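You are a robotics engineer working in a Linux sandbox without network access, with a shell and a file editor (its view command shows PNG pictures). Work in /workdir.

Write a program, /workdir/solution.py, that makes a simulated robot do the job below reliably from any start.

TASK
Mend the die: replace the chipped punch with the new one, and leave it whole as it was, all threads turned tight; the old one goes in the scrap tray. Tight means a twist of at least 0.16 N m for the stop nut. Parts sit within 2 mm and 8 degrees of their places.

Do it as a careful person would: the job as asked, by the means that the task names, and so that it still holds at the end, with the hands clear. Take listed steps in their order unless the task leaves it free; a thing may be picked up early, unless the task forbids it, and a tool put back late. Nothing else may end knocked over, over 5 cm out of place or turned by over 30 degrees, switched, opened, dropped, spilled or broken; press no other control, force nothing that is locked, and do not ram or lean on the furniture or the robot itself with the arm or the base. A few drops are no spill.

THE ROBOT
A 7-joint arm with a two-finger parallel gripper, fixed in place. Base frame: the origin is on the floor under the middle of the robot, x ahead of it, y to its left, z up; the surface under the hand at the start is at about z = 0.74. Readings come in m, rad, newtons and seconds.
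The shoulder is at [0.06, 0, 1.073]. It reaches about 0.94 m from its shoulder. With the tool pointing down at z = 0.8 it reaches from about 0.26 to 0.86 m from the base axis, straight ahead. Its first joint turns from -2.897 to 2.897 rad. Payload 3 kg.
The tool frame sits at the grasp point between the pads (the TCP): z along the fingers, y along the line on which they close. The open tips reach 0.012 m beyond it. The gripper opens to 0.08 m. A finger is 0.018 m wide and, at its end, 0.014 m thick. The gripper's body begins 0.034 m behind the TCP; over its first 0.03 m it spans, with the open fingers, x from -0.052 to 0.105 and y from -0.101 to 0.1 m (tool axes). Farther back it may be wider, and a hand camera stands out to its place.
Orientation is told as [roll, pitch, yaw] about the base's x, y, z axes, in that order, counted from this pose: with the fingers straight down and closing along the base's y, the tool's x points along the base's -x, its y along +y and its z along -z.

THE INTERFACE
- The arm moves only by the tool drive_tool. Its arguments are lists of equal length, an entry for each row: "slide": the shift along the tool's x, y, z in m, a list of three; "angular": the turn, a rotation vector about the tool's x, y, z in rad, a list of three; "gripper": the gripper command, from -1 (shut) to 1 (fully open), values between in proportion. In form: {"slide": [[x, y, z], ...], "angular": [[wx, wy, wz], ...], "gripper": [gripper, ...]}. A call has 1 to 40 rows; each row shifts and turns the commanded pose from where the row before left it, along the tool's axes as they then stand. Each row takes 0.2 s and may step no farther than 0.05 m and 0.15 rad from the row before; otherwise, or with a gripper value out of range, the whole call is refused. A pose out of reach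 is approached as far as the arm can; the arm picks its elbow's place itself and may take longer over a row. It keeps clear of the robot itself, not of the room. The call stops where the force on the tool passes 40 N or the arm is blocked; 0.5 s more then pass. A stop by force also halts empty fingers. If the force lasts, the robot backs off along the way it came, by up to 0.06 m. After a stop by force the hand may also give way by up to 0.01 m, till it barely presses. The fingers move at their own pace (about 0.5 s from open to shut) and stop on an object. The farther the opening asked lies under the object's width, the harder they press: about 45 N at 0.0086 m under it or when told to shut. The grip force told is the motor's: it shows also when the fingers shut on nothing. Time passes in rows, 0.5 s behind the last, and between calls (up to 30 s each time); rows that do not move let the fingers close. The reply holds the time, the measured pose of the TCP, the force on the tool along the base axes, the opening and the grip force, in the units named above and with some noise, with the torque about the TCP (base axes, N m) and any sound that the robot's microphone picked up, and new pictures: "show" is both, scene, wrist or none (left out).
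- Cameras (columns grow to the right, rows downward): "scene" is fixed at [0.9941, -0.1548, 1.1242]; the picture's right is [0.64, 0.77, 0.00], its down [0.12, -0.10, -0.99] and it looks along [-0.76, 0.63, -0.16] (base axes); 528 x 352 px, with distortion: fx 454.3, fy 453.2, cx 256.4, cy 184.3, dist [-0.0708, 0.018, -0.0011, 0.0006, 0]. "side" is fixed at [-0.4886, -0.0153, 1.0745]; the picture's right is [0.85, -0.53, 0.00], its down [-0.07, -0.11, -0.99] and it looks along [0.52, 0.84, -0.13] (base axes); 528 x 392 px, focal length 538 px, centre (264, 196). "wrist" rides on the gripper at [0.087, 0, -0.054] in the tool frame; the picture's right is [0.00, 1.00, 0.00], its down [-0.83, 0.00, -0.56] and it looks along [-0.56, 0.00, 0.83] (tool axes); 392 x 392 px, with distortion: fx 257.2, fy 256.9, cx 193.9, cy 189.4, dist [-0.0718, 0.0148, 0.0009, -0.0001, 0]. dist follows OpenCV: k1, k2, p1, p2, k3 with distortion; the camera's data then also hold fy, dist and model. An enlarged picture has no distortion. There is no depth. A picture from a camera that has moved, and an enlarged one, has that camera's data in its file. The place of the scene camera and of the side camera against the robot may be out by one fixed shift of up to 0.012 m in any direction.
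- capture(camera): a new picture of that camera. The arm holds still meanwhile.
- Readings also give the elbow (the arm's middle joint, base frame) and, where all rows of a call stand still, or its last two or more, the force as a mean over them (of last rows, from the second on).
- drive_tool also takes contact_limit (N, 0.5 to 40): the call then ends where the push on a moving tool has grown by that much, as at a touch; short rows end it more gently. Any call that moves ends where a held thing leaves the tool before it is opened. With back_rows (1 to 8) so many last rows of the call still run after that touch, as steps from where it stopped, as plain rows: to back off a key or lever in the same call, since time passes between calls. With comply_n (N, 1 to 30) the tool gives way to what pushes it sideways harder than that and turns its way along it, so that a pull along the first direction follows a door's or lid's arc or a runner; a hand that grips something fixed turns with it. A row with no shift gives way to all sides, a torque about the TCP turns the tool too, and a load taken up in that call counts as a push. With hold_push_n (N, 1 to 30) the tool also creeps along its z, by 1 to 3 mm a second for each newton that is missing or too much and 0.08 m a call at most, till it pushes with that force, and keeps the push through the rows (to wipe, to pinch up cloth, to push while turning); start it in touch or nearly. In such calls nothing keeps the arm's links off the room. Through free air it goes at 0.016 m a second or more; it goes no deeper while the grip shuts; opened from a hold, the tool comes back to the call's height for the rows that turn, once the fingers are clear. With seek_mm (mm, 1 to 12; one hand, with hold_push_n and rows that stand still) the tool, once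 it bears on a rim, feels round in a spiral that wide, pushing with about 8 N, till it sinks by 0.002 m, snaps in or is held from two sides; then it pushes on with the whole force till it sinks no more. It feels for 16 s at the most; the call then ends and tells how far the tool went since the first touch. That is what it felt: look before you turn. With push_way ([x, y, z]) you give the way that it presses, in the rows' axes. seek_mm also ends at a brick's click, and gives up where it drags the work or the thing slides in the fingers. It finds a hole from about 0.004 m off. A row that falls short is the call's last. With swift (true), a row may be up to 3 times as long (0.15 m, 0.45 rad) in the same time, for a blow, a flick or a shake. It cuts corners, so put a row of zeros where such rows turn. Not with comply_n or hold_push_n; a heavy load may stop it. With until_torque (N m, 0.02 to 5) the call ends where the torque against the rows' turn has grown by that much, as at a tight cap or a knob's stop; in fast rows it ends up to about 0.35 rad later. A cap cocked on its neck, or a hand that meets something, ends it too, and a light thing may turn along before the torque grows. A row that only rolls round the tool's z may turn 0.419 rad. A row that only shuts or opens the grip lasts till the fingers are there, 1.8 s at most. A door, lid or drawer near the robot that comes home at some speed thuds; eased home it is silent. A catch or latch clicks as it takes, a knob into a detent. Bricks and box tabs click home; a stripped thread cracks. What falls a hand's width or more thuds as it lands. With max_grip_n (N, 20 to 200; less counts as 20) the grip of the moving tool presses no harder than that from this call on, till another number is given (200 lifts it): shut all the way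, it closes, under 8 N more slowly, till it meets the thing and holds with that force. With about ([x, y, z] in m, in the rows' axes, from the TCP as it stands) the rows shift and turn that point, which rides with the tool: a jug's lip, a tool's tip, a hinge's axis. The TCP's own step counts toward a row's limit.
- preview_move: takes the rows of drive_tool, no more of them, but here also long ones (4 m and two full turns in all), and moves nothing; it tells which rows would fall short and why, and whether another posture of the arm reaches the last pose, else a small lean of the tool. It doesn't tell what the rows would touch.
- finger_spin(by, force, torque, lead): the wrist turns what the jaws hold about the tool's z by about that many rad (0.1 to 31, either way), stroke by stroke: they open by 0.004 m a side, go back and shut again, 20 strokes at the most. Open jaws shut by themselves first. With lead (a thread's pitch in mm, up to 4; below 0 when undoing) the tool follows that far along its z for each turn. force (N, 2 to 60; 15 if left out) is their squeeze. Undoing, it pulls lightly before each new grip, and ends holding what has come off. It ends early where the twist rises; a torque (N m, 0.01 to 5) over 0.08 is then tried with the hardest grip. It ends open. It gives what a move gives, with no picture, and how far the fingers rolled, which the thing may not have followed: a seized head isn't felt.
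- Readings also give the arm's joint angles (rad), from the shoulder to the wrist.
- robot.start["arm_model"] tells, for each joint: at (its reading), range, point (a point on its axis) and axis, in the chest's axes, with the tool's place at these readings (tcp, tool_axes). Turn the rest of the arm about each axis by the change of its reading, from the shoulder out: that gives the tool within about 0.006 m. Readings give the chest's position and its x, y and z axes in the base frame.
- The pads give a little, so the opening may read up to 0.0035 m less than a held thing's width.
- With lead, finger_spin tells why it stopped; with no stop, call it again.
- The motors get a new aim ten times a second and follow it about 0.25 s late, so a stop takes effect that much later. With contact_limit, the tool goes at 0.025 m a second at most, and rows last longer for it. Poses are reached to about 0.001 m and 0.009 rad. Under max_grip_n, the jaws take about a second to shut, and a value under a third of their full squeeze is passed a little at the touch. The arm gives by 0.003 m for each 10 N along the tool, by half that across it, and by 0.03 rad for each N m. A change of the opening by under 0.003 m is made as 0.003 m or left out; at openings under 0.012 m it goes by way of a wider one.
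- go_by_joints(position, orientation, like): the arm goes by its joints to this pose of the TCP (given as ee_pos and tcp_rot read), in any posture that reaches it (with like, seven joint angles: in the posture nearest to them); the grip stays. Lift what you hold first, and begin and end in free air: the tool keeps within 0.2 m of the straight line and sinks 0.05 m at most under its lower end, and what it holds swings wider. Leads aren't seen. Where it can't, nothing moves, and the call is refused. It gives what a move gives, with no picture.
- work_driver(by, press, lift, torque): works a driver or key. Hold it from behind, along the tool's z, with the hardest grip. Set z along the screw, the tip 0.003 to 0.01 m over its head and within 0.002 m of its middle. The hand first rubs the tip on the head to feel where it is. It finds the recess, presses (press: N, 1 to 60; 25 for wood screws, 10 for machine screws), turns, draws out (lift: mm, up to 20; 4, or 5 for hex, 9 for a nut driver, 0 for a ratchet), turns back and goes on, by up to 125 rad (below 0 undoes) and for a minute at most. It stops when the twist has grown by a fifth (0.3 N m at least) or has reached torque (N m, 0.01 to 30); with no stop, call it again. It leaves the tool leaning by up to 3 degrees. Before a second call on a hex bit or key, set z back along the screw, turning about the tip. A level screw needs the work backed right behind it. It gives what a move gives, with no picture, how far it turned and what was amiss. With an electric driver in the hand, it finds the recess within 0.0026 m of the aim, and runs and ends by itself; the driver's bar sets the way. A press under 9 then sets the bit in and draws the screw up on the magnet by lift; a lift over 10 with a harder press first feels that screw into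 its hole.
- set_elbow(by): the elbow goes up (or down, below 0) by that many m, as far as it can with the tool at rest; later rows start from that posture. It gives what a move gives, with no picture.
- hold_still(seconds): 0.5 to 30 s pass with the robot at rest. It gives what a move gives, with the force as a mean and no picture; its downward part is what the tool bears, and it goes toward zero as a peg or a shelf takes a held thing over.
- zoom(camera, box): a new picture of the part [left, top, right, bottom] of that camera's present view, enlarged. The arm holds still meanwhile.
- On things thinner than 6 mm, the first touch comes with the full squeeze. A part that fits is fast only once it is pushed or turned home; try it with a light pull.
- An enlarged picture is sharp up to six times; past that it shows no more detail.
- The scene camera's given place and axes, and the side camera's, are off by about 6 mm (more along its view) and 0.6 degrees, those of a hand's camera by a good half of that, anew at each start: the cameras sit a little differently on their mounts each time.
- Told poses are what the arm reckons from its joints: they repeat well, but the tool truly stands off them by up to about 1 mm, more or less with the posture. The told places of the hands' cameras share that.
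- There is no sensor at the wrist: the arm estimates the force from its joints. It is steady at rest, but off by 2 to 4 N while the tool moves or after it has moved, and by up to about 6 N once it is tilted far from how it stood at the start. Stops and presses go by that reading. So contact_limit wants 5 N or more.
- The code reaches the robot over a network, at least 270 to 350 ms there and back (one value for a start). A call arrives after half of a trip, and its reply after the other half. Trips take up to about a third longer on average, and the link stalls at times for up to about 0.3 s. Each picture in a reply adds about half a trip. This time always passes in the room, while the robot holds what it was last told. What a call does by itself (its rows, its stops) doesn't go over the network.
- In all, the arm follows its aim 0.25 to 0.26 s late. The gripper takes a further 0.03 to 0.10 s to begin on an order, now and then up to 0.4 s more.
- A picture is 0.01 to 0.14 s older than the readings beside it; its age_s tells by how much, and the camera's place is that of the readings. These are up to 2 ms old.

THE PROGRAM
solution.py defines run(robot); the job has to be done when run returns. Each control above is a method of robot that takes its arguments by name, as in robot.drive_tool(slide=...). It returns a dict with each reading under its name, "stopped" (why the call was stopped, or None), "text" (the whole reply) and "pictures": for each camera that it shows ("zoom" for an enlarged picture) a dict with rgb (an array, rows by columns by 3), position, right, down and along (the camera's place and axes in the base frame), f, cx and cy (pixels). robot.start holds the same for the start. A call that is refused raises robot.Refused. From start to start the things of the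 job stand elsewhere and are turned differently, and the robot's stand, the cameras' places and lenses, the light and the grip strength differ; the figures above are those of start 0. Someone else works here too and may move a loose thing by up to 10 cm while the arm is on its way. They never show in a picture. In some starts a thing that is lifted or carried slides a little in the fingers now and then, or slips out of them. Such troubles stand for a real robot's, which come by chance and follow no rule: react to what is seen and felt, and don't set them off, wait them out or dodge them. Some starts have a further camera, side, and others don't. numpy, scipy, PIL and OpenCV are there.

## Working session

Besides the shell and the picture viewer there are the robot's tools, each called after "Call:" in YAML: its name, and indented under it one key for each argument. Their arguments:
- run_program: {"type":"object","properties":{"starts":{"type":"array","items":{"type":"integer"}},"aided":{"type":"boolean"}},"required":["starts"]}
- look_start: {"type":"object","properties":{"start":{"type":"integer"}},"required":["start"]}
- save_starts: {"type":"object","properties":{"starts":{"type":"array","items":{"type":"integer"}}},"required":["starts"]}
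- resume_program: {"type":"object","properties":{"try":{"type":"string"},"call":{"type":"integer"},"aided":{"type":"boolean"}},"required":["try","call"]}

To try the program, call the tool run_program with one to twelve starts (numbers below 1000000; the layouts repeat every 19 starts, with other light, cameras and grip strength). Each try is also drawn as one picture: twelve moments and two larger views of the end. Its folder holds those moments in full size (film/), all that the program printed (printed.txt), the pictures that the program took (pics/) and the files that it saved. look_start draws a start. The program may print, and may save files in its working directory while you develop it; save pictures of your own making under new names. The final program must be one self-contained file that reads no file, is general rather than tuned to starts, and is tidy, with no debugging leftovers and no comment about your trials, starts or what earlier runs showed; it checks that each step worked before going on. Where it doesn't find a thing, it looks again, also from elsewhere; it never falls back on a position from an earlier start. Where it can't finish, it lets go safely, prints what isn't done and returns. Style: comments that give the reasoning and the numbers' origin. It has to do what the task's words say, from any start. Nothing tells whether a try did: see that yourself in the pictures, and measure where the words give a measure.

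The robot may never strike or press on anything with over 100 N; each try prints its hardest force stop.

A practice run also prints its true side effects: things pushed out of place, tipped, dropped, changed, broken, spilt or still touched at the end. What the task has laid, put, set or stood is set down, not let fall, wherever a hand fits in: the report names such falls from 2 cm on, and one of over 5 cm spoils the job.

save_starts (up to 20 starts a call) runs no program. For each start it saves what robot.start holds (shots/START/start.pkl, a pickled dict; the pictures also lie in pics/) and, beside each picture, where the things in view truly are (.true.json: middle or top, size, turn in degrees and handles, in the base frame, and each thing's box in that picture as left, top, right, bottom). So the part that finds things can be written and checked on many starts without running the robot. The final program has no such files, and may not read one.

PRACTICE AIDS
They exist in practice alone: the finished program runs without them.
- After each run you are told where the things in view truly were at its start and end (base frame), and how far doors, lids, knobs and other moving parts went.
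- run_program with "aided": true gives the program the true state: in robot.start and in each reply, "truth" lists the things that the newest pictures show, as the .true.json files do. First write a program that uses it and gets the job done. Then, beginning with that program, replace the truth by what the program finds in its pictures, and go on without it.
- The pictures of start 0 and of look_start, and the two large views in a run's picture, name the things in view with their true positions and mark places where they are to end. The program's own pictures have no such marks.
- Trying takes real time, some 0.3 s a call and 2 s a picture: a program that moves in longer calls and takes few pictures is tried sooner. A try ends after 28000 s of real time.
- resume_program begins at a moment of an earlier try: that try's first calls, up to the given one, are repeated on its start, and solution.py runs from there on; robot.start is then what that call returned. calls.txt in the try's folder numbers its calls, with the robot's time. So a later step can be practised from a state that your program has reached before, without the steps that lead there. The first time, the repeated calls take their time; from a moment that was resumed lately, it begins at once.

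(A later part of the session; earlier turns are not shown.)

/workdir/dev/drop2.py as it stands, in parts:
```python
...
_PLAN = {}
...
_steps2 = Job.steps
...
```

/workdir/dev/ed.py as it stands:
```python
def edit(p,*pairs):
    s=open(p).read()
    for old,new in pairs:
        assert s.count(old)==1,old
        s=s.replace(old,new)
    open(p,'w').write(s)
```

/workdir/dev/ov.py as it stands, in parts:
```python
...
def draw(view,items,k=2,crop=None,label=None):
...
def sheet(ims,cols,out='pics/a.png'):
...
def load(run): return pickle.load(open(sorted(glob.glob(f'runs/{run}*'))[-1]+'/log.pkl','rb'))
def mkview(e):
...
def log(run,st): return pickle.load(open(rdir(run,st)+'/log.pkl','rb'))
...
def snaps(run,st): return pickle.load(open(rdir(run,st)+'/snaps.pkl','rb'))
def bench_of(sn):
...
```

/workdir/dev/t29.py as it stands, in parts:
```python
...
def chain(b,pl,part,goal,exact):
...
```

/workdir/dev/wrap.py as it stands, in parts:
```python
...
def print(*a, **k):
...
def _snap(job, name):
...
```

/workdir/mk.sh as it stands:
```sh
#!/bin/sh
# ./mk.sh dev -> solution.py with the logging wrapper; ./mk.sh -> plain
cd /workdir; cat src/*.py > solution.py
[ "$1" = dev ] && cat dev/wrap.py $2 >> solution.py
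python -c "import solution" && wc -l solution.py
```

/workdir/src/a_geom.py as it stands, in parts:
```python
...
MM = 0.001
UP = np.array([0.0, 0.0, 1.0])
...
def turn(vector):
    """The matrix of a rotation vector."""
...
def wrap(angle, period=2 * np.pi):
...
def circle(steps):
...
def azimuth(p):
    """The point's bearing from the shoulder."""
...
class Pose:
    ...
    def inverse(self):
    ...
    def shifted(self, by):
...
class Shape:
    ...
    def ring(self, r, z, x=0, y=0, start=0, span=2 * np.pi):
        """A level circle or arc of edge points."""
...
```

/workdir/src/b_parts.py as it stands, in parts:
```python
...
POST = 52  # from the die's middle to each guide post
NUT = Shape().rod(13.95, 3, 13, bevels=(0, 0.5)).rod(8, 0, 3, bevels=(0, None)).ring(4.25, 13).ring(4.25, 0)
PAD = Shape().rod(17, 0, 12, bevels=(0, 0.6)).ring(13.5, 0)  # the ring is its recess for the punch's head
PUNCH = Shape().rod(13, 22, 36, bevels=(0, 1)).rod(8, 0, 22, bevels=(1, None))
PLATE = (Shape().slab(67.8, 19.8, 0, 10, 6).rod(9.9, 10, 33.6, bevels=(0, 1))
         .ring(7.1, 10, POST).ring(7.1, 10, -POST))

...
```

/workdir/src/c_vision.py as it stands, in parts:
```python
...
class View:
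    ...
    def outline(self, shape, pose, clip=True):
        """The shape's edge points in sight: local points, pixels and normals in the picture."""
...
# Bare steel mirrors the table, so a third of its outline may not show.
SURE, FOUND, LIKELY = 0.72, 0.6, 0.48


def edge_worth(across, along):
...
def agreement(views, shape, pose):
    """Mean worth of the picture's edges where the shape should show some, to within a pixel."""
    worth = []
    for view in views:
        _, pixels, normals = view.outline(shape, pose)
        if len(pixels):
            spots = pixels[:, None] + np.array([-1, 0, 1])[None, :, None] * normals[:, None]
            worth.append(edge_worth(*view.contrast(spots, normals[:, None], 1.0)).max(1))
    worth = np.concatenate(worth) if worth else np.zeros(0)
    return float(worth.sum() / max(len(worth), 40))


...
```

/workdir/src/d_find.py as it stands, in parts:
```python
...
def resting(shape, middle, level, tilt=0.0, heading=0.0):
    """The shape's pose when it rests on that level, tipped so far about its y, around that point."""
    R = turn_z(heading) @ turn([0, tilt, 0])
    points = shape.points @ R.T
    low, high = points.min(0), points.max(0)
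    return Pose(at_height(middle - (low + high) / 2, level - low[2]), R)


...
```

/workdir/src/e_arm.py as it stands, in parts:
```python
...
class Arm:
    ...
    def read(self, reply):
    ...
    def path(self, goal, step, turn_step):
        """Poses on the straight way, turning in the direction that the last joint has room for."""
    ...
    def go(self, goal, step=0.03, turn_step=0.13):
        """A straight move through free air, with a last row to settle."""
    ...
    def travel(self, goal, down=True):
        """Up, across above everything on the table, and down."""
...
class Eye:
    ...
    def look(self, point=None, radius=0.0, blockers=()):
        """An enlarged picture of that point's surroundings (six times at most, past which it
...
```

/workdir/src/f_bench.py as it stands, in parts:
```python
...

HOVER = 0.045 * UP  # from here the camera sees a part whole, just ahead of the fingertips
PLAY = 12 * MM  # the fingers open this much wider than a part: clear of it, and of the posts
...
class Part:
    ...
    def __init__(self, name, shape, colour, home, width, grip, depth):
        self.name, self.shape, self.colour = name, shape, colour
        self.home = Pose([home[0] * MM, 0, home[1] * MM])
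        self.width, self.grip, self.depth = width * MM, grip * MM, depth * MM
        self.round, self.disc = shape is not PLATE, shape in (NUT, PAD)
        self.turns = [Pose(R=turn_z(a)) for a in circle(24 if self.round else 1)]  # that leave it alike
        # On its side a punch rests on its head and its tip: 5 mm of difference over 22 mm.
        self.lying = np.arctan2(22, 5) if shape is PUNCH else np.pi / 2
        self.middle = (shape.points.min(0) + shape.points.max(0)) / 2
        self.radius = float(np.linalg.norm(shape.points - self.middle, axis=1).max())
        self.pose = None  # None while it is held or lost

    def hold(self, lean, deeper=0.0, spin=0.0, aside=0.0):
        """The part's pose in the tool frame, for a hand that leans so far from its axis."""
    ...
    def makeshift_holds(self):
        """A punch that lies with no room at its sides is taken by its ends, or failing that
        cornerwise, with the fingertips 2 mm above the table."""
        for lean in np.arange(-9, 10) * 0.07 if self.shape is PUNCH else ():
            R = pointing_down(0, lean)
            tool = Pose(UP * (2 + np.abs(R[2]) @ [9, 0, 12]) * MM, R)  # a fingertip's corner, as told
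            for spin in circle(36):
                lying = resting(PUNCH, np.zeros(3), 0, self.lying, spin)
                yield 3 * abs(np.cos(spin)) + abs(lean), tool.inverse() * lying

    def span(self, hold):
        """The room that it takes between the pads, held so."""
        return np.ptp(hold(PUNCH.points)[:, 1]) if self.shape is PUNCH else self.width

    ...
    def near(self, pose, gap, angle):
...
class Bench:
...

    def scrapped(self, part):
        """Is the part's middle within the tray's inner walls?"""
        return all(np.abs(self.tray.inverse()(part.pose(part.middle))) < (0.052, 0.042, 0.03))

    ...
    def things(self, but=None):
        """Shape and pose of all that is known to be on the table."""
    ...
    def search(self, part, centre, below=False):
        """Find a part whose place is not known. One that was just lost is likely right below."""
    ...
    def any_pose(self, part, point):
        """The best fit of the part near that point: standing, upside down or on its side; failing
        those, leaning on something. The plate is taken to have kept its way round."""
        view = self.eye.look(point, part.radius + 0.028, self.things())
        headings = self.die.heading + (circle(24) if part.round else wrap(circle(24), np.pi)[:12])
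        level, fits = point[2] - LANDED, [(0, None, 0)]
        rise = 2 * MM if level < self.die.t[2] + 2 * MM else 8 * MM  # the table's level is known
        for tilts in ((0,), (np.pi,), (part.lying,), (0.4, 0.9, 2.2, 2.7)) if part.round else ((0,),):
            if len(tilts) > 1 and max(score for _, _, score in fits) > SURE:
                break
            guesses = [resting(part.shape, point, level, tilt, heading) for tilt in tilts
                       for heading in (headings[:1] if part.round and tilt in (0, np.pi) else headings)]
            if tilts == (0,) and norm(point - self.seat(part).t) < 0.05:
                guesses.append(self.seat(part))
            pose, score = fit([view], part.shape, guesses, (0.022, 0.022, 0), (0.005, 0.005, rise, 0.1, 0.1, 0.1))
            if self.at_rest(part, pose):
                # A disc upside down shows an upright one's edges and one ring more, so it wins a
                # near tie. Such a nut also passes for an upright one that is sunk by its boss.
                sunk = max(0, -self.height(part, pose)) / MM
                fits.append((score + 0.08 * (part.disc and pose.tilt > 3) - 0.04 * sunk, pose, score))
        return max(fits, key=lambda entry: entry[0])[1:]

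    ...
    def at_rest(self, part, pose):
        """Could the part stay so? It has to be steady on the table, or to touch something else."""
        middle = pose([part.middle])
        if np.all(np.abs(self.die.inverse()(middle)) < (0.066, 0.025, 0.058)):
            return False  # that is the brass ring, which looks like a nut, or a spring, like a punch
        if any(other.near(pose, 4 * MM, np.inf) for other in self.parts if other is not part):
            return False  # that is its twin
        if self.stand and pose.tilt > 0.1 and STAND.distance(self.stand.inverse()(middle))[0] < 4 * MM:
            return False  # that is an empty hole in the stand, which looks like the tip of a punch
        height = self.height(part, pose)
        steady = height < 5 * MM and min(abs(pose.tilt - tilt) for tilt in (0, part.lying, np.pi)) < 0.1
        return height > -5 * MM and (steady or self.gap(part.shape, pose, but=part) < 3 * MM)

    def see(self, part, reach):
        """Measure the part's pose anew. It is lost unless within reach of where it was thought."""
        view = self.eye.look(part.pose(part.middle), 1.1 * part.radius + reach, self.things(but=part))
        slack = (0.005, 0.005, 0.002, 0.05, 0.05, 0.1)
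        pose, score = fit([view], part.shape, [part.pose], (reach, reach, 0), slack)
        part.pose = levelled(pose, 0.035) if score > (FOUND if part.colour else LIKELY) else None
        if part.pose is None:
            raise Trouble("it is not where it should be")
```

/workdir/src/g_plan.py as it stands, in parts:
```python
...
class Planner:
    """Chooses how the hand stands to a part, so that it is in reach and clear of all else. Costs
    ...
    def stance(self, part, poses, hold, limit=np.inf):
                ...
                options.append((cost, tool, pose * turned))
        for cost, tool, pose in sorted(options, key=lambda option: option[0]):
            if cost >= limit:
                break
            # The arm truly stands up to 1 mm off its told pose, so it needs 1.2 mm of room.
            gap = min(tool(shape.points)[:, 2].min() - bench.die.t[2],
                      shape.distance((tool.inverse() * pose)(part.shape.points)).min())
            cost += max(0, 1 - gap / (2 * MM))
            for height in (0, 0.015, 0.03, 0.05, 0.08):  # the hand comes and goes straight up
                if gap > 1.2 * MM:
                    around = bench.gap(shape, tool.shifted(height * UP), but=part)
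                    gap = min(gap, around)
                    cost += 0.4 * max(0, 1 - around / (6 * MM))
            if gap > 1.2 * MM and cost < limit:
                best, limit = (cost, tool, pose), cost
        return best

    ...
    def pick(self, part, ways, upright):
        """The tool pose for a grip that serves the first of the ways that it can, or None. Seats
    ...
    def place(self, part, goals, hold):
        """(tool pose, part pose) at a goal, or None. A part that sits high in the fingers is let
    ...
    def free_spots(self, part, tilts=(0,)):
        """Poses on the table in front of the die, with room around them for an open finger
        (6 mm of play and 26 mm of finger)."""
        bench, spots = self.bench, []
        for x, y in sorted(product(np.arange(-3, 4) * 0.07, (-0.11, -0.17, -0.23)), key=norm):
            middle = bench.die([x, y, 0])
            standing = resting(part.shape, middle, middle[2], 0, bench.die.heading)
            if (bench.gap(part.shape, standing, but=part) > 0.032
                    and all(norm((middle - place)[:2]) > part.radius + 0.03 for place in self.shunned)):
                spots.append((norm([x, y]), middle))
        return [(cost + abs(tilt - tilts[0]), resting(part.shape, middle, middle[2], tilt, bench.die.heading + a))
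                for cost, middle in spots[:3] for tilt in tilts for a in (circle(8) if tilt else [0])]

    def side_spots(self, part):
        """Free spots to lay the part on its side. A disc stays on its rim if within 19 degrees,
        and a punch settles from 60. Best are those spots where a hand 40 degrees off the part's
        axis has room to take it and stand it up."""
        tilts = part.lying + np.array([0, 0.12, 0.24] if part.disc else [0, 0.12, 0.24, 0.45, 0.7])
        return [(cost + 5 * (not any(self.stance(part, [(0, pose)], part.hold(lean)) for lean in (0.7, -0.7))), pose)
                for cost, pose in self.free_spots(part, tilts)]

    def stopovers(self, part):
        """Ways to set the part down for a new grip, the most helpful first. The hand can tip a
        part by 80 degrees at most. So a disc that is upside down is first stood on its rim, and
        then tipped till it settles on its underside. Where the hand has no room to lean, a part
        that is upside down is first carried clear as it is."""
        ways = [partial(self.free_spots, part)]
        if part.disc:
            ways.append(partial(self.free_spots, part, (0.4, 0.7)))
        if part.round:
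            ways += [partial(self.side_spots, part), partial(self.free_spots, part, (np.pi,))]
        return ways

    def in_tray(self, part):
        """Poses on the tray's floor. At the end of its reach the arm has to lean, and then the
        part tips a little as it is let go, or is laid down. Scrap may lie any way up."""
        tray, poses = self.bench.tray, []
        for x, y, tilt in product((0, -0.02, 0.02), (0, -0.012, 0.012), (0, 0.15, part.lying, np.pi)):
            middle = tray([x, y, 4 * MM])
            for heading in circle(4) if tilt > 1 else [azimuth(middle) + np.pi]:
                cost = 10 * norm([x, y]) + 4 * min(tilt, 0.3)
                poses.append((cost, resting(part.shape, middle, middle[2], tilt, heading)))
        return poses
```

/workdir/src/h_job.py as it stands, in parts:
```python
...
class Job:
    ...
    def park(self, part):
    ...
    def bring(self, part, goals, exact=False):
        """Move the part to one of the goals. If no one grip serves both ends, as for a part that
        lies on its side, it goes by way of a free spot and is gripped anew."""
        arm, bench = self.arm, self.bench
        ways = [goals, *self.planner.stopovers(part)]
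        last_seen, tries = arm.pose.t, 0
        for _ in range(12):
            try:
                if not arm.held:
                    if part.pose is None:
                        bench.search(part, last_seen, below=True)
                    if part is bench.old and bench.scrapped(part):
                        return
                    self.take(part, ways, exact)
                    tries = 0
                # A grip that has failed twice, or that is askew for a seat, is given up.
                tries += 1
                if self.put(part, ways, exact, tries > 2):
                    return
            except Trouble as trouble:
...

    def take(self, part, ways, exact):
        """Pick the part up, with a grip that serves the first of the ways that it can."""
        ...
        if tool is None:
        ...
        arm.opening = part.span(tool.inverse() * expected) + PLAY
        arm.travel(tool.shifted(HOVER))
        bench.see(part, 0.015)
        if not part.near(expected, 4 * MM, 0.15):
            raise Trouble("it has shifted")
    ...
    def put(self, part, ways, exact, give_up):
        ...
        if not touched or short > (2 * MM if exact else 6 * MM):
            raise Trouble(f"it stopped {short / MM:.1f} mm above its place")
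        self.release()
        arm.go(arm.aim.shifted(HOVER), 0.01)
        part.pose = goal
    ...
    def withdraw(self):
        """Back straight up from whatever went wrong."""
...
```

```bash
cd /workdir && cat > /tmp/e5.py <<'EOF'
import sys; sys.path.insert(0,'dev')
from ed import edit
edit('src/d_find.py',
('tipped so far about its y,','tipped so far about its x,'),
('turn([0, tilt, 0])','turn([tilt, 0, 0])'))
edit('src/f_bench.py',
('''        self.round, self.disc = shape is not PLATE, shape in (NUT, PAD)
''','''        self.round, self.flat = shape is not PLATE, shape is not PUNCH
'''),
('''        self.lying = np.arctan2(22, 5) if shape is PUNCH else np.pi / 2
''','''        self.lying = np.pi / 2 if self.flat else np.arctan2(22, 5)
        # Turned over, the plate rests on a long edge and its shank: 10 mm of difference over 23 mm.
        self.overturned = np.pi if self.round else np.arctan2(23, -10)
'''),
('''        for lean in np.arange(-9, 10) * 0.07 if self.shape is PUNCH else ():''','''        for lean in () if self.flat else np.arange(-9, 10) * 0.07:'''),
('''yield 3 * abs(np.cos(spin))''','''yield 3 * abs(np.sin(spin))'''),
('''        return np.ptp(hold(PUNCH.points)[:, 1]) if self.shape is PUNCH else self.width''',
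 '''        return self.width if self.flat else np.ptp(hold(PUNCH.points)[:, 1])'''),
('''        headings = self.die.heading + (circle(24) if part.round else wrap(circle(24), np.pi)[:12])
''',''),
('''        for tilts in ((0,), (np.pi,), (part.lying,), (0.4, 0.9, 2.2, 2.7)) if part.round else ((0,),):''',
 '''        for tilts in ((0,), (part.overturned,), (part.lying,), (0.4, 0.9, 2.2, 2.7)):'''),
('''            guesses = [resting(part.shape, point, level, tilt, heading) for tilt in tilts
                       for heading in (headings[:1] if part.round and tilt in (0, np.pi) else headings)]
''','''            guesses = [self.resting(part, point, level, tilt, a) for tilt in tilts
                       for a in circle(1 if part.round and tilt in (0, np.pi) else 24)]
'''),
('''(part.disc and pose.tilt > 3)''','''(part.flat and pose.tilt > 3)'''),
('''for tilt in (0, part.lying, np.pi)) < 0.1''','''for tilt in (0, part.lying, part.overturned)) < 0.1'''),
('''those, leaning on something. The plate is taken to have kept its way round."""''','''those, leaning on something."""'''),
('''    def scrapped(self, part):''','''    def resting(self, part, middle, level, tilt, angle):
        """The part tipped toward that side of the die. Of the two poses that look alike, this is
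        the one that keeps the plate's way round."""
        sign = 1 if abs(wrap(angle) - wrap(angle, np.pi)) < 1 else -1
        return resting(part.shape, middle, level, sign * tilt, self.die.heading + wrap(angle, np.pi))

    def scrapped(self, part):'''),
('''        """Measure the part's pose anew. It is lost unless within reach of where it was thought."""
        view = self.eye.look(part.pose(part.middle), 1.1 * part.radius + reach, self.things(but=part))
''','''        """Measure the part's pose anew. It is lost unless within reach of where it was thought."""
        view = self.eye.look(part.pose(part.middle), 1.1 * part.radius + reach, self.things(but=part))
        if may_be_hidden and len(view.outline(part.shape, part.pose)[0]) < FEWEST:
            return
'''),
('''    def see(self, part, reach):''','''    def see(self, part, reach, may_be_hidden=False):'''))
edit('src/c_vision.py',
('''SURE, FOUND, LIKELY = 0.72, 0.6, 0.48
''','''SURE, FOUND, LIKELY = 0.72, 0.6, 0.48
FEWEST = 40  # edge points that have to be in sight: half the rim of a nut
'''),
('max(len(worth), 40)','max(len(worth), FEWEST)'))
edit('src/g_plan.py',
('''resting(part.shape, middle, middle[2], 0, bench.die.heading)''','''bench.resting(part, middle, middle[2], 0, 0)'''),
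('''resting(part.shape, middle, middle[2], tilt, bench.die.heading + a))''','''bench.resting(part, middle, middle[2], tilt, a))'''),
('''if part.disc else [0, 0.12''','''if part.flat else [0, 0.12'''),
('''        if part.disc:
            ways.append(partial(self.free_spots, part, (0.4, 0.7)))
        if part.round:
            ways += [partial(self.side_spots, part), partial(self.free_spots, part, (np.pi,))]
        return ways
''','''        if part.flat:
            ways.append(partial(self.free_spots, part, (0.4, 0.7)))
        return ways + [partial(self.side_spots, part), partial(self.free_spots, part, (part.overturned,))]
'''),
('''[azimuth(middle) + np.pi]''','''[azimuth(middle) - np.pi / 2]'''))
edit('src/h_job.py',
('''        bench.see(part, 0.015)
        if not part.near(expected''','''        bench.see(part, 0.015, may_be_hidden=True)  # by the die, if it lies at its foot
        if not part.near(expected'''),
('''        for _ in range(12):
            try:
                if not arm.held:''','''        for attempt in range(12):
            try:
                if not arm.held:'''),
('''                    self.take(part, ways, exact)
''','''                    if part is bench.plate and exact and attempt:
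                        self.check_pad()
                    self.take(part, ways, exact)
'''),
('''    def take(self, part, ways, exact):''','''    def check_pad(self):
        """The pad lies loose on the punch, so a mishap with the plate may have knocked it off."""
        bench, seat = self.bench, self.bench.seat(self.bench.pad)
        if not bench.plate.near(bench.seat(bench.plate), 0.04, np.inf):  # else the plate covers it
            bench.search(bench.pad, seat.t + HOVER, below=True)
            if not bench.pad.near(seat, 2.5 * MM, 0.1):
                self.seat(bench.pad)

    def take(self, part, ways, exact):'''),
('''f"it stopped {short / MM:.1f} mm above its place"''','''f"it stopped {short / MM:+.1f} mm off the height of its place"'''))
EOF
python /tmp/e5.py && awk 'length>120' src/*.py; ./mk.sh; cat > /tmp/v2.py <<'EOF'
exec(open('dev/t29.py').read().split("def scene")[0])
Lg=log('036',6); b=bench_of(snaps('036',6)[-1]); ims=[]
class E: pass
b.eye=E(); b.plate.pose=None
for e in Lg:
    if e['n'] in (195,205):
        v=mkview(e); b.eye.look=lambda *a: v; t=time.time()
        pose,score=b.any_pose(b.plate,e['point'])
        print(score,np.degrees(pose.tilt),np.degrees(np.arcsin(pose.R[2,0])),b.die.inverse()(pose.t),time.time()-t)
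        ims.append(draw(v,[(PLATE,pose)],1))
sheet(ims,2)
b.plate.pose=pose; pl=Planner(b); t=time.time()
print(chain(b,pl,b.plate,partial(pl.free_spots,b.plate),False),time.time()-t)
EOF
OMP_NUM_THREADS=1 python /tmp/v2.py
```

```text
1613 solution.py
0.6116520762443542 155.14581746626666 1.5516757440294775 [-0.015  -0.1232  0.0414] 64.6435477733612
0.6261996626853943 132.64050627390083 -1.0557477230015322 [-0.0148 -0.1206  0.0343] 50.13786602020264
(False, ['NOGRIP']) 2.6544156074523926
```

View /workdir/pics/a.png

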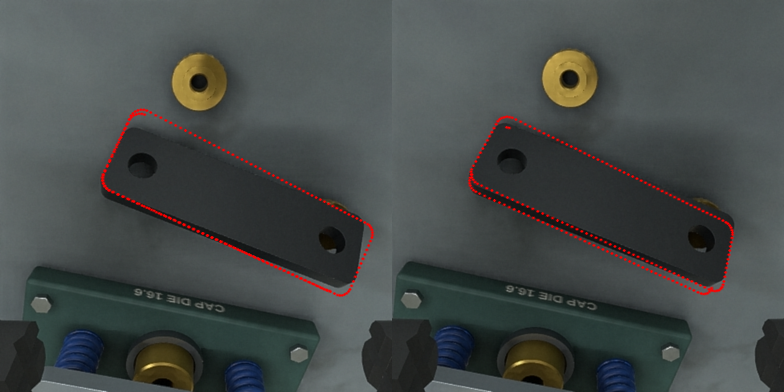

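```bash
cd /workdir && cat > /tmp/v3.py <<'EOF'
exec(open('dev/ov.py').read())
L=pickle.load(open('dev/layouts.pkl','rb'))
for tilt in (np.pi/2,np.arctan2(23,-10)):
  for a in (0,np.pi):
    b=bench_of(L[1]); pl=Planner(b); p=b.plate
    for n in b.nuts: n.pose=min(pl.free_spots(n),key=lambda e:e[0])[1]
    p.pose=b.resting(p,b.die([0.12,-0.17,0]),b.die.t[2],tilt,a); t=time.time()
    ways=[partial(pl.free_spots,p),*pl.stopovers(p)]
    g=pl.pick(p,ways,0)
    if not g: print(np.degrees(tilt),a,'NOGRIP',time.time()-t); continue
    hold=g.inverse()*p.pose; p.pose=None
    for k,w in enumerate(ways):
        q=pl.place(p,w(),hold)
        if q: break
    print(np.degrees(tilt),a,k,'lean',np.degrees(np.pi-g.tilt),np.degrees(np.pi-q[0].tilt),'tilt',np.degrees(q[1].tilt),time.time()-t)
EOF
OMP_NUM_THREADS=1 python /tmp/v3.py
```

```text
90.0 0 0 lean 30.000000000000018 59.999999999999986 tilt 0.0 0.2551541328430176
90.0 3.141592653589793 0 lean 57.99999999999996 32.00000000000004 tilt 0.0 0.46701765060424805
113.49856567595211 0 2 lean 21.4985656759521 51.892954340842344 tilt 40.10704565915762 1.273895502090454
113.49856567595211 3.141592653589793 2 lean 49.498565675952115 23.89295434084235 tilt 40.10704565915762 1.7761082649230957
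```

```bash
cd /workdir && cat > /tmp/e6.py <<'EOF'
import sys; sys.path.insert(0,'dev')
from ed import edit
edit('src/b_parts.py',
('''         .ring(7.1, 10, POST).ring(7.1, 10, -POST))''','''         .ring(7.1, 10, POST).ring(7.1, 10, -POST).ring(7.1, 0, POST).ring(7.1, 0, -POST))'''))
EOF
python /tmp/e6.py; cat dev/drop2.py > dev/drop4.py; cat >> dev/drop4.py <<'EOF'
def _overturn(job):
    part, pl = job.bench.plate, job.planner
    put = job.put
    class Done(Exception): pass
    def once(*a):
        try: put(*a)
        except Trouble:
            if job.arm.held: raise
        raise Done
    job.put = once
    for tilts in ((np.pi / 2, np.pi / 2 - 0.12), (part.overturned,)):
        try: job.bring(part, lambda: pl.free_spots(part, tilts))
        except Done: pass
        at = job.arm.pose.t; job.withdraw(); job.bench.search(part, at, True)
    del job.put
    print('OVERTURNED'); part.pose = None
    job.park(part)
def _unseat(job):
    b = job.bench
    job.park(b.pad); job.withdraw(); job.planner.shunned.append(b.pad.pose.t); b.pad.pose = b.seat(b.pad); print('PAD UNSEATED')
def _with2(self):
    s = _steps2(self)
    def extra(name, f):
        def g(): _snap(self, name); f(self)
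        return [(name, g, ())]
    return s[:4] + extra('no overturn', _overturn) + s[4:8] + extra('no unseat', _unseat) + s[8:]
Job.steps = _with2
_PLAN.update({'take off the backing pad': None, 'fit the backing pad': None})
EOF
./mk.sh dev dev/drop4.py
```

```text
1750 solution.py
```

Call:
run_program:
  starts: [2,6,11,4,15,18]

```text
start 2: the program ran to its end; ended at 3275 s after 629 calls; force stops 0; side effects: die nut1 on the floor; picture: runs/037_start2/film.png
truly, at the start (base frame, m): die ring middle [0.659, 0.41, 0.769], turned -90.0 degrees; die spring middle [0.659, 0.462, 0.778], turned -90.0 degrees; die spring middle [0.659, 0.358, 0.778], turned -90.0 degrees; punch plate middle [0.66, 0.41, 0.803], turned -90.0 degrees; punch middle [0.788, 0.329, 0.758], turned -145.0 degrees; backing pad middle [0.66, 0.41, 0.824], turned -90.0 degrees; shank plate middle [0.66, 0.41, 0.847], turned -90.0 degrees; stop nut middle [0.659, 0.462, 0.847], turned -90.0 degrees; stop nut middle [0.659, 0.358, 0.847], turned -90.0 degrees; chipped punch middle [0.66, 0.41, 0.804], turned -90.0 degrees; die scrap top [0.679, 0.075, 0.744], turned -90.0 degrees
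truly, at the end (base frame, m): die ring middle [0.659, 0.41, 0.769], turned -90.0 degrees; die spring middle [0.659, 0.462, 0.778], turned -90.0 degrees; die spring middle [0.66, 0.358, 0.778], turned -90.0 degrees; punch plate middle [0.66, 0.41, 0.803], turned -90.0 degrees; punch middle [0.788, 0.329, 0.758], turned -145.0 degrees; backing pad middle [0.66, 0.41, 0.824], turned -90.0 degrees; shank plate middle [0.66, 0.41, 0.847], turned -90.0 degrees; stop nut middle [0.55, 0.41, 0.747], turned 28.0 degrees; stop nut middle [-0.498, -3.476, 0.014], turned -143.0 degrees; chipped punch middle [0.66, 0.41, 0.804], turned -90.0 degrees; die scrap top [0.679, 0.075, 0.744], turned -90.0 degrees; punch stand middle [0.76, 0.22, 0.751], turned -90.0 degrees; die leaflet middle [0.933, 0.428, 0.873], turned -86.0 degrees; scrap tray middle [0.679, 0.075, 0.755], turned -90.0 degrees
  found [ 80. 129.  19.] tilt 0
left nut: DROP travel [-32. -40. 184.]
  found [-42. -66.  14.] tilt 90
left nut: it is not where it should be
  found [   2. -102.    6.] tilt 0
right nut: DROP rise [ 53.  -0. 185.]
Stopped: the right nut was not found. Not done: take off the right nut; take off the shank

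start 6: the program ran to its end; ended at 1806 s after 530 calls; force stops 5, the hardest at 40 N; side effects: none; picture: runs/037_start6/film.png
truly, at the start (base frame, m): die ring middle [0.459, 0.615, 0.769], turned -45.0 degrees; die spring middle [0.423, 0.652, 0.778], turned -45.0 degrees; die spring middle [0.496, 0.578, 0.778], turned -45.0 degrees; punch plate middle [0.459, 0.615, 0.803], turned -45.0 degrees; punch middle [0.648, 0.47, 0.758], turned -62.0 degrees; backing pad middle [0.459, 0.615, 0.824], turned -45.0 degrees; shank plate middle [0.459, 0.615, 0.847], turned -45.0 degrees; stop nut middle [0.423, 0.652, 0.847], turned -45.0 degrees; stop nut middle [0.496, 0.578, 0.847], turned -45.0 degrees; chipped punch middle [0.459, 0.615, 0.804], turned -45.0 degrees; die scrap top [0.71, 0.392, 0.744], turned -45.0 degrees
truly, at the end (base frame, m): die ring middle [0.459, 0.615, 0.769], turned -45.0 degrees; die spring middle [0.423, 0.652, 0.778], turned -45.0 degrees; die spring middle [0.496, 0.578, 0.778], turned -45.0 degrees; punch plate middle [0.459, 0.615, 0.803], turned -45.0 degrees; punch middle [0.648, 0.47, 0.758], turned -62.0 degrees; backing pad middle [0.459, 0.615, 0.824], turned -45.0 degrees; shank plate middle [0.306, 0.463, 0.755], turned -45.0 degrees; stop nut middle [0.382, 0.538, 0.747], turned -158.0 degrees; stop nut middle [0.333, 0.588, 0.747], turned -116.0 degrees; die scrap top [0.71, 0.392, 0.744], turned -45.0 degrees; die leaflet middle [0.502, 0.825, 0.873], turned -45.0 degrees; punch stand middle [0.664, 0.551, 0.751], turned -45.0 degrees
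  found [236.  32.  19.] tilt 0
left nut: DROP travel [-13. -81. 184.]
  found [-13. -75.   6.] tilt 0
right nut: DROP travel [ 10. -39. 184.]
  found [ 15. -62.   7.] tilt 0
shank plate: DROP travel [ 46. -36. 184.]
  found [ -0.  -0. 107.] tilt 0
shank plate: it is not in the fingers
  found [ 140. -109.   17.] tilt 0
  found [ 140. -157.   20.] tilt 90
  found [  -0. -216.   13.] tilt 115
OVERTURNED
  found [  -0. -217.   14.] tilt 115
shank plate: the fingers touched something on the way down
shank plate: the fingers touched something on the way down
shank plate: the fingers touched something on the way down
shank plate: the fingers touched something on the way down
shank plate: the fingers touched something on the way down
shank plate: the fingers touched something on the way down
shank plate: the fingers touched something on the way down
shank plate: the fingers touched something on the way down
shank plate: the fingers touched something on the way down
shank plate: the fingers touched something on the way down
shank plate: the fingers touched something on the way down
shank plate: the fingers touched something on the way down
shank plate: the fingers touched something on the way down
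shank plate: the fingers touched something on the way down
shank plate: the fingers touched something on the way down
shank plate: the fingers touched something on the way down
shank plate: the fingers touched something on the way down
shank plate: the fingers touched something on the way down
shank plate: the fingers touched something on the way down
shank plate: the fingers touched something on the way down
Stopped: the shank plate would not go to its place. Not done: no overturn; take off the ba

start 11: the program ran to its end; ended at 1843 s after 567 calls; force stops 1, the hardest at 40 N; side effects: none; picture: runs/037_start11/film.png
truly, at the start (base frame, m): die ring middle [0.659, -0.09, 0.769], turned -90.0 degrees; die spring middle [0.659, -0.038, 0.778], turned -90.0 degrees; die spring middle [0.659, -0.142, 0.778], turned -90.0 degrees; punch plate middle [0.66, -0.09, 0.803], turned -90.0 degrees; punch middle [0.685, 0.013, 0.758], turned 103.0 degrees; backing pad middle [0.66, -0.09, 0.824], turned -90.0 degrees; shank plate middle [0.66, -0.09, 0.847], turned -90.0 degrees; stop nut middle [0.66, -0.038, 0.847], turned -90.0 degrees; stop nut middle [0.66, -0.142, 0.847], turned -90.0 degrees; chipped punch middle [0.66, -0.09, 0.804], turned -90.0 degrees; die scrap top [0.679, -0.425, 0.744], turned -90.0 degrees
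truly, at the end (base frame, m): die ring middle [0.659, -0.09, 0.769], turned -90.0 degrees; die spring middle [0.659, -0.038, 0.778], turned -90.0 degrees; die spring middle [0.659, -0.142, 0.778], turned -90.0 degrees; punch plate middle [0.659, -0.09, 0.803], turned -90.0 degrees; backing pad middle [0.66, -0.09, 0.824], turned -90.0 degrees; shank plate middle [0.556, 0.05, 0.755], turned -90.0 degrees; stop nut middle [0.549, -0.09, 0.747], turned 49.0 degrees; stop nut middle [0.549, -0.16, 0.747], turned -121.0 degrees; chipped punch middle [0.659, -0.09, 0.804], turned -90.0 degrees; die scrap top [0.679, -0.425, 0.744], turned -90.0 degrees; die leaflet middle [0.941, -0.098, 0.873], turned -88.0 degrees; punch stand middle [0.76, -0.28, 0.751], turned -90.0 degrees
  found [-104.   26.   19.] tilt 0
left nut: DROP travel [-33. -37. 186.]
  found [ -46. -144.    5.] tilt 179
left nut: stopped in row 5: the held thing left the tool; the commanded pose is now the me
  found [ 73. -80.  13.] tilt 91
left nut: stopped in row 8: the held thing left the tool; the commanded pose is now the me
  found [ -71. -113.   15.] tilt 90
left nut: the arm can't get there
left nut: the arm can't get there
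left nut: stopped in row 8: the held thing left the tool; the commanded pose is now the me
  found [-75. -82.   6.] tilt 0
right nut: DROP rise [ 52.  -0. 186.]
  found [ 52.  -0. 116.] tilt 0
shank plate: DROP rise [  0.   0. 185.]
  found [  0.  -0. 107.] tilt 0
  found [-140. -167.   20.] tilt 90
  found [-140. -104.   15.] tilt 115
OVERTURNED
  found [-140. -105.   15.] tilt 115
shank plate: the fingers touched something on the way down
shank plate: the fingers touched something on the way down
shank plate: the fingers touched something on the way down
shank plate: the fingers touched something on the way down
shank plate: the fingers touched something on the way down
shank plate: the fingers touched something on the way down
shank plate: the fingers touched something on the way down
shank plate: the fingers touched something on the way down
shank plate: the fingers touched something on the way down
shank plate: the fingers touched something on the way down
shank plate: the fingers touched something on the way down
shank plate: the fingers touched something on the way down
Stopped: the shank plate would not go to its place. Not done: no overturn; take off the ba

start 4: the program ran to its end; ended at 1435 s after 392 calls; force stops 4, the hardest at 40 N; side effects: none; picture: runs/037_start4/film.png
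truly, at the start (base frame, m): die ring middle [0.609, 0.46, 0.769], turned -90.0 degrees; die spring middle [0.609, 0.512, 0.778], turned -90.0 degrees; die spring middle [0.609, 0.408, 0.778], turned -90.0 degrees; punch plate middle [0.61, 0.46, 0.803], turned -90.0 degrees; punch middle [0.724, 0.26, 0.751], turned -76.0 degrees; backing pad middle [0.61, 0.46, 0.824], turned -90.0 degrees; shank plate middle [0.61, 0.46, 0.847], turned -90.0 degrees; stop nut middle [0.609, 0.512, 0.847], turned -90.0 degrees; stop nut middle [0.609, 0.408, 0.847], turned -90.0 degrees; chipped punch middle [0.61, 0.46, 0.804], turned -90.0 degrees; die scrap top [0.629, 0.125, 0.744], turned -90.0 degrees; punch stand middle [0.66, 0.263, 0.751], turned -75.0 degrees; scrap tray middle [0.629, 0.125, 0.755], turned -90.0 degrees
truly, at the end (base frame, m): die ring middle [0.609, 0.46, 0.769], turned -90.0 degrees; die spring middle [0.609, 0.512, 0.778], turned -90.0 degrees; die spring middle [0.609, 0.408, 0.778], turned -90.0 degrees; punch plate middle [0.61, 0.46, 0.803], turned -90.0 degrees; punch middle [0.724, 0.26, 0.751], turned -76.0 degrees; backing pad middle [0.61, 0.46, 0.824], turned -90.0 degrees; shank plate middle [0.505, 0.321, 0.755], turned -90.0 degrees; stop nut middle [0.499, 0.46, 0.747], turned -22.0 degrees; stop nut middle [0.499, 0.53, 0.747], turned 88.0 degrees; chipped punch middle [0.61, 0.46, 0.804], turned -90.0 degrees; die scrap top [0.629, 0.125, 0.744], turned -90.0 degrees; punch stand middle [0.66, 0.263, 0.751], turned -75.0 degrees; scrap tray middle [0.629, 0.125, 0.755], turned -90.0 degrees; die leaflet middle [0.886, 0.501, 0.873], turned -94.0 degrees
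  found [199. 115.  12.] tilt 77
left nut: DROP travel [-12. -85. 185.]
  found [-13. -82.   6.] tilt 0
right nut: DROP rise [ 52.  -1. 186.]
  found [ 52.   0. 115.] tilt 0
shank plate: DROP rise [ -1.   0. 186.]
  found [  1.  -0. 108.] tilt 0
  found [ 140. -168.   20.] tilt 90
  found [ 140. -104.   15.] tilt 115
OVERTURNED
  found [ 139. -104.   16.] tilt 115
shank plate: the fingers touched something on the way down
shank plate: the fingers touched something on the way down
shank plate: the fingers touched something on the way down
shank plate: the fingers touched something on the way down
shank plate: the fingers touched something on the way down
shank plate: the fingers touched something on the way down
shank plate: the fingers touched something on the way down
shank plate: the fingers touched something on the way down
shank plate: the fingers touched something on the way down
shank plate: the fingers touched something on the way down
shank plate: the fingers touched something on the way down
shank plate: the fingers touched something on the way down
Stopped: the shank plate would not go to its place. Not done: no overturn; take off the ba

start 15: the program ran to its end; ended at 2041 s after 575 calls; force stops 1, the hardest at 40 N; side effects: die nut1 was dropped, not set down; die nut0 was dropped, not set down; die top was dropped, not set down; picture: runs/037_start15/film.png
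truly, at the start (base frame, m): die ring middle [0.389, 0.686, 0.769], turned -45.0 degrees; die spring middle [0.352, 0.722, 0.778], turned -45.0 degrees; die spring middle [0.425, 0.649, 0.778], turned -45.0 degrees; punch plate middle [0.389, 0.686, 0.803], turned -45.0 degrees; punch middle [0.5, 0.516, 0.758], turned -155.0 degrees; backing pad middle [0.389, 0.686, 0.824], turned -45.0 degrees; shank plate middle [0.389, 0.686, 0.847], turned -45.0 degrees; stop nut middle [0.352, 0.722, 0.847], turned -45.0 degrees; stop nut middle [0.425, 0.649, 0.847], turned -45.0 degrees; chipped punch middle [0.389, 0.686, 0.804], turned -45.0 degrees; die scrap top [0.64, 0.463, 0.744], turned -45.0 degrees
truly, at the end (base frame, m): die ring middle [0.389, 0.686, 0.769], turned -45.0 degrees; die spring middle [0.352, 0.722, 0.778], turned -45.0 degrees; die spring middle [0.425, 0.649, 0.778], turned -45.0 degrees; punch plate middle [0.389, 0.686, 0.803], turned -45.0 degrees; punch middle [0.5, 0.516, 0.758], turned -155.0 degrees; backing pad middle [0.389, 0.685, 0.824], turned -45.0 degrees; shank plate middle [0.42, 0.519, 0.755], turned -45.0 degrees; stop nut middle [0.31, 0.608, 0.747], turned -123.0 degrees; stop nut middle [0.262, 0.657, 0.747], turned -159.0 degrees; chipped punch middle [0.389, 0.686, 0.804], turned -45.0 degrees; punch stand middle [0.594, 0.622, 0.751], turned -45.0 degrees; scrap tray middle [0.64, 0.463, 0.755], turned -45.0 degrees; die leaflet middle [0.469, 0.915, 0.873], turned -42.0 degrees
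  found [198. -41.  18.] tilt 0
left nut: DROP travel [-34. -41. 185.]
  found [-42. -47.  15.] tilt 90
left nut: it is not where it should be
  found [  -3. -112.    6.] tilt 0
right nut: DROP travel [  5. -43. 185.]
  found [  9. -37.   7.] tilt 0
right nut: there is no room to grip it
  found [  8. -38.  24.] tilt 0
right nut: it has shifted
shank plate: DROP travel [117. -92. 185.]
  found [ 85. -68.  16.] tilt 0
shank plate: stopped in row 8: the held thing left the tool; the commanded pose is now the
  found [ 87. -61.  16.] tilt 0
shank plate: it is not where it should be
  found [ 152. -174.   17.] tilt 0
  found [ 140. -155.   19.] tilt 90
  found [141. -96.  14.] tilt 115
OVERTURNED
  found [141. -96.  14.] tilt 115
shank plate: the fingers touched something on the way down
shank plate: the fingers touched something on the way down
shank plate: the fingers touched something on the way down
shank plate: the fingers touched something on the way down
shank plate: the fingers touched something on the way down
shank plate: the fingers touched something on the way down
shank plate: the fingers touched something on the way down
shank plate: the fingers touched something on the way down
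shank plate: the fingers touched something on the way down
shank plate: the fingers touched something on the way down
shank plate: the fingers touched something on the way down
shank plate: the fingers touched something on the way down
Stopped: the shank plate would not go to its place. Not done: no overturn; take off the ba

start 18: the program ran to its end; ended at 1883 s after 556 calls; force stops 1, the hardest at 40 N; side effects: none; picture: runs/037_start18/film.png
truly, at the start (base frame, m): die ring middle [0.659, 0.31, 0.769], turned -90.0 degrees; die spring middle [0.659, 0.362, 0.778], turned -90.0 degrees; die spring middle [0.659, 0.258, 0.778], turned -90.0 degrees; punch plate middle [0.66, 0.31, 0.803], turned -90.0 degrees; punch middle [0.75, 0.336, 0.758], turned 156.0 degrees; backing pad middle [0.66, 0.31, 0.824], turned -90.0 degrees; shank plate middle [0.66, 0.31, 0.847], turned -90.0 degrees; stop nut middle [0.659, 0.362, 0.847], turned -90.0 degrees; stop nut middle [0.659, 0.258, 0.847], turned -90.0 degrees; chipped punch middle [0.66, 0.31, 0.804], turned -90.0 degrees; die scrap top [0.679, -0.025, 0.744], turned -90.0 degrees
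truly, at the end (base frame, m): die ring middle [0.659, 0.31, 0.769], turned -90.0 degrees; die spring middle [0.659, 0.362, 0.778], turned -90.0 degrees; die spring middle [0.659, 0.258, 0.778], turned -90.0 degrees; punch plate middle [0.66, 0.31, 0.803], turned -90.0 degrees; punch middle [0.75, 0.336, 0.758], turned 156.0 degrees; backing pad middle [0.66, 0.31, 0.824], turned -90.0 degrees; shank plate middle [0.555, 0.17, 0.755], turned -90.0 degrees; stop nut middle [0.549, 0.31, 0.747], turned -121.0 degrees; stop nut middle [0.551, 0.38, 0.747], turned 156.0 degrees; chipped punch middle [0.66, 0.31, 0.804], turned -90.0 degrees; die scrap top [0.679, -0.025, 0.744], turned -90.0 degrees; punch stand middle [0.76, 0.12, 0.751], turned -90.0 degrees; scrap tray middle [0.679, -0.025, 0.755], turned -90.0 degrees; die leaflet middle [0.909, 0.364, 0.873], turned -89.0 degrees
  found [-26.  90.  19.] tilt 0
left nut: DROP travel [-33. -40. 184.]
  found [ -40. -129.    5.] tilt 179
left nut: it is not where it should be
  found [ -72. -108.   15.] tilt 90
left nut: stopped in row 6: the held thing left the tool; the commanded pose is now the me
  found [-73. -91.  15.] tilt 90
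left nut: it is not where it should be
  found [  -1. -101.    6.] tilt 0
right nut: DROP travel [-36. -80. 184.]
  found [-34. -77.   5.] tilt 0
shank plate: DROP rise [ -0.  -0. 184.]
  found [ -0.   0. 107.] tilt 0
  found [ 139. -167.   19.] tilt 90
  found [ 140. -106.   14.] tilt 115
OVERTURNED
  found [ 140. -106.   14.] tilt 115
shank plate: the fingers touched something on the way down
shank plate: the fingers touched something on the way down
shank plate: the fingers touched something on the way down
shank plate: the fingers touched something on the way down
shank plate: the fingers touched something on the way down
shank plate: the fingers touched something on the way down
shank plate: the fingers touched something on the way down
shank plate: the fingers touched something on the way down
shank plate: the fingers touched something on the way down
shank plate: the fingers touched something on the way down
shank plate: the fingers touched something on the way down
shank plate: the fingers touched something on the way down
Stopped: the shank plate would not go to its place. Not done: no overturn; take off the ba
```

```bash
cd /workdir && cat > /tmp/e7.py <<'EOF'
import sys; sys.path.insert(0,'dev')
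from ed import edit
edit('src/f_bench.py',
('HOVER = 0.045 * UP  # from here the camera','HOVER = 0.045  # from so far off the camera'),
('''    def span(self, hold):''','''    def way_out(self, tool):
        """The direction in which the open hand leaves it, and from which it comes: straight up,
        but along the fingers for the plate, which may overhang its shank."""
        return UP if self.round else -tool.R[:, 2]

    def span(self, hold):'''))
edit('src/g_plan.py',
('''            for height in (0, 0.015, 0.03, 0.05, 0.08):  # the hand comes and goes straight up
''','''            for distance in (0, 0.015, 0.03, 0.05, 0.08):  # the hand has to come and go, too
'''),
('tool.shifted(height * UP)','tool.shifted(distance * part.way_out(tool))'))
edit('src/h_job.py',
('seat.t + HOVER,','seat.t + HOVER * UP,'),
('arm.travel(tool.shifted(HOVER))','arm.travel(tool.shifted(HOVER * part.way_out(tool)))'),
('arm.go(arm.aim.shifted(HOVER), 0.01)','arm.go(arm.aim.shifted(HOVER * part.way_out(tool)), 0.01)'))
EOF
python /tmp/e7.py; grep -n HOVER src/*.py | cut -c1-130; cat >> dev/drop4.py <<'EOF'
_PLAN.update({k: None for k in ('take off the left nut', 'take off the right nut', 'take off the shank plate', 'put the chipped punch in the scrap tray', 'screw the left nut tight', 'screw the right nut tight')})
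EOF
./mk.sh dev dev/drop4.py
```

```text
src/f_bench.py:5:HOVER = 0.045  # from so far off the camera sees a part whole, just ahead of the fingertips
src/h_job.py:84:            bench.search(bench.pad, seat.t + HOVER * UP, below=True)
src/h_job.py:98:        arm.travel(tool.shifted(HOVER * part.way_out(tool)))
src/h_job.py:158:        arm.go(arm.aim.shifted(HOVER * part.way_out(tool)), 0.01)
1756 solution.py
```

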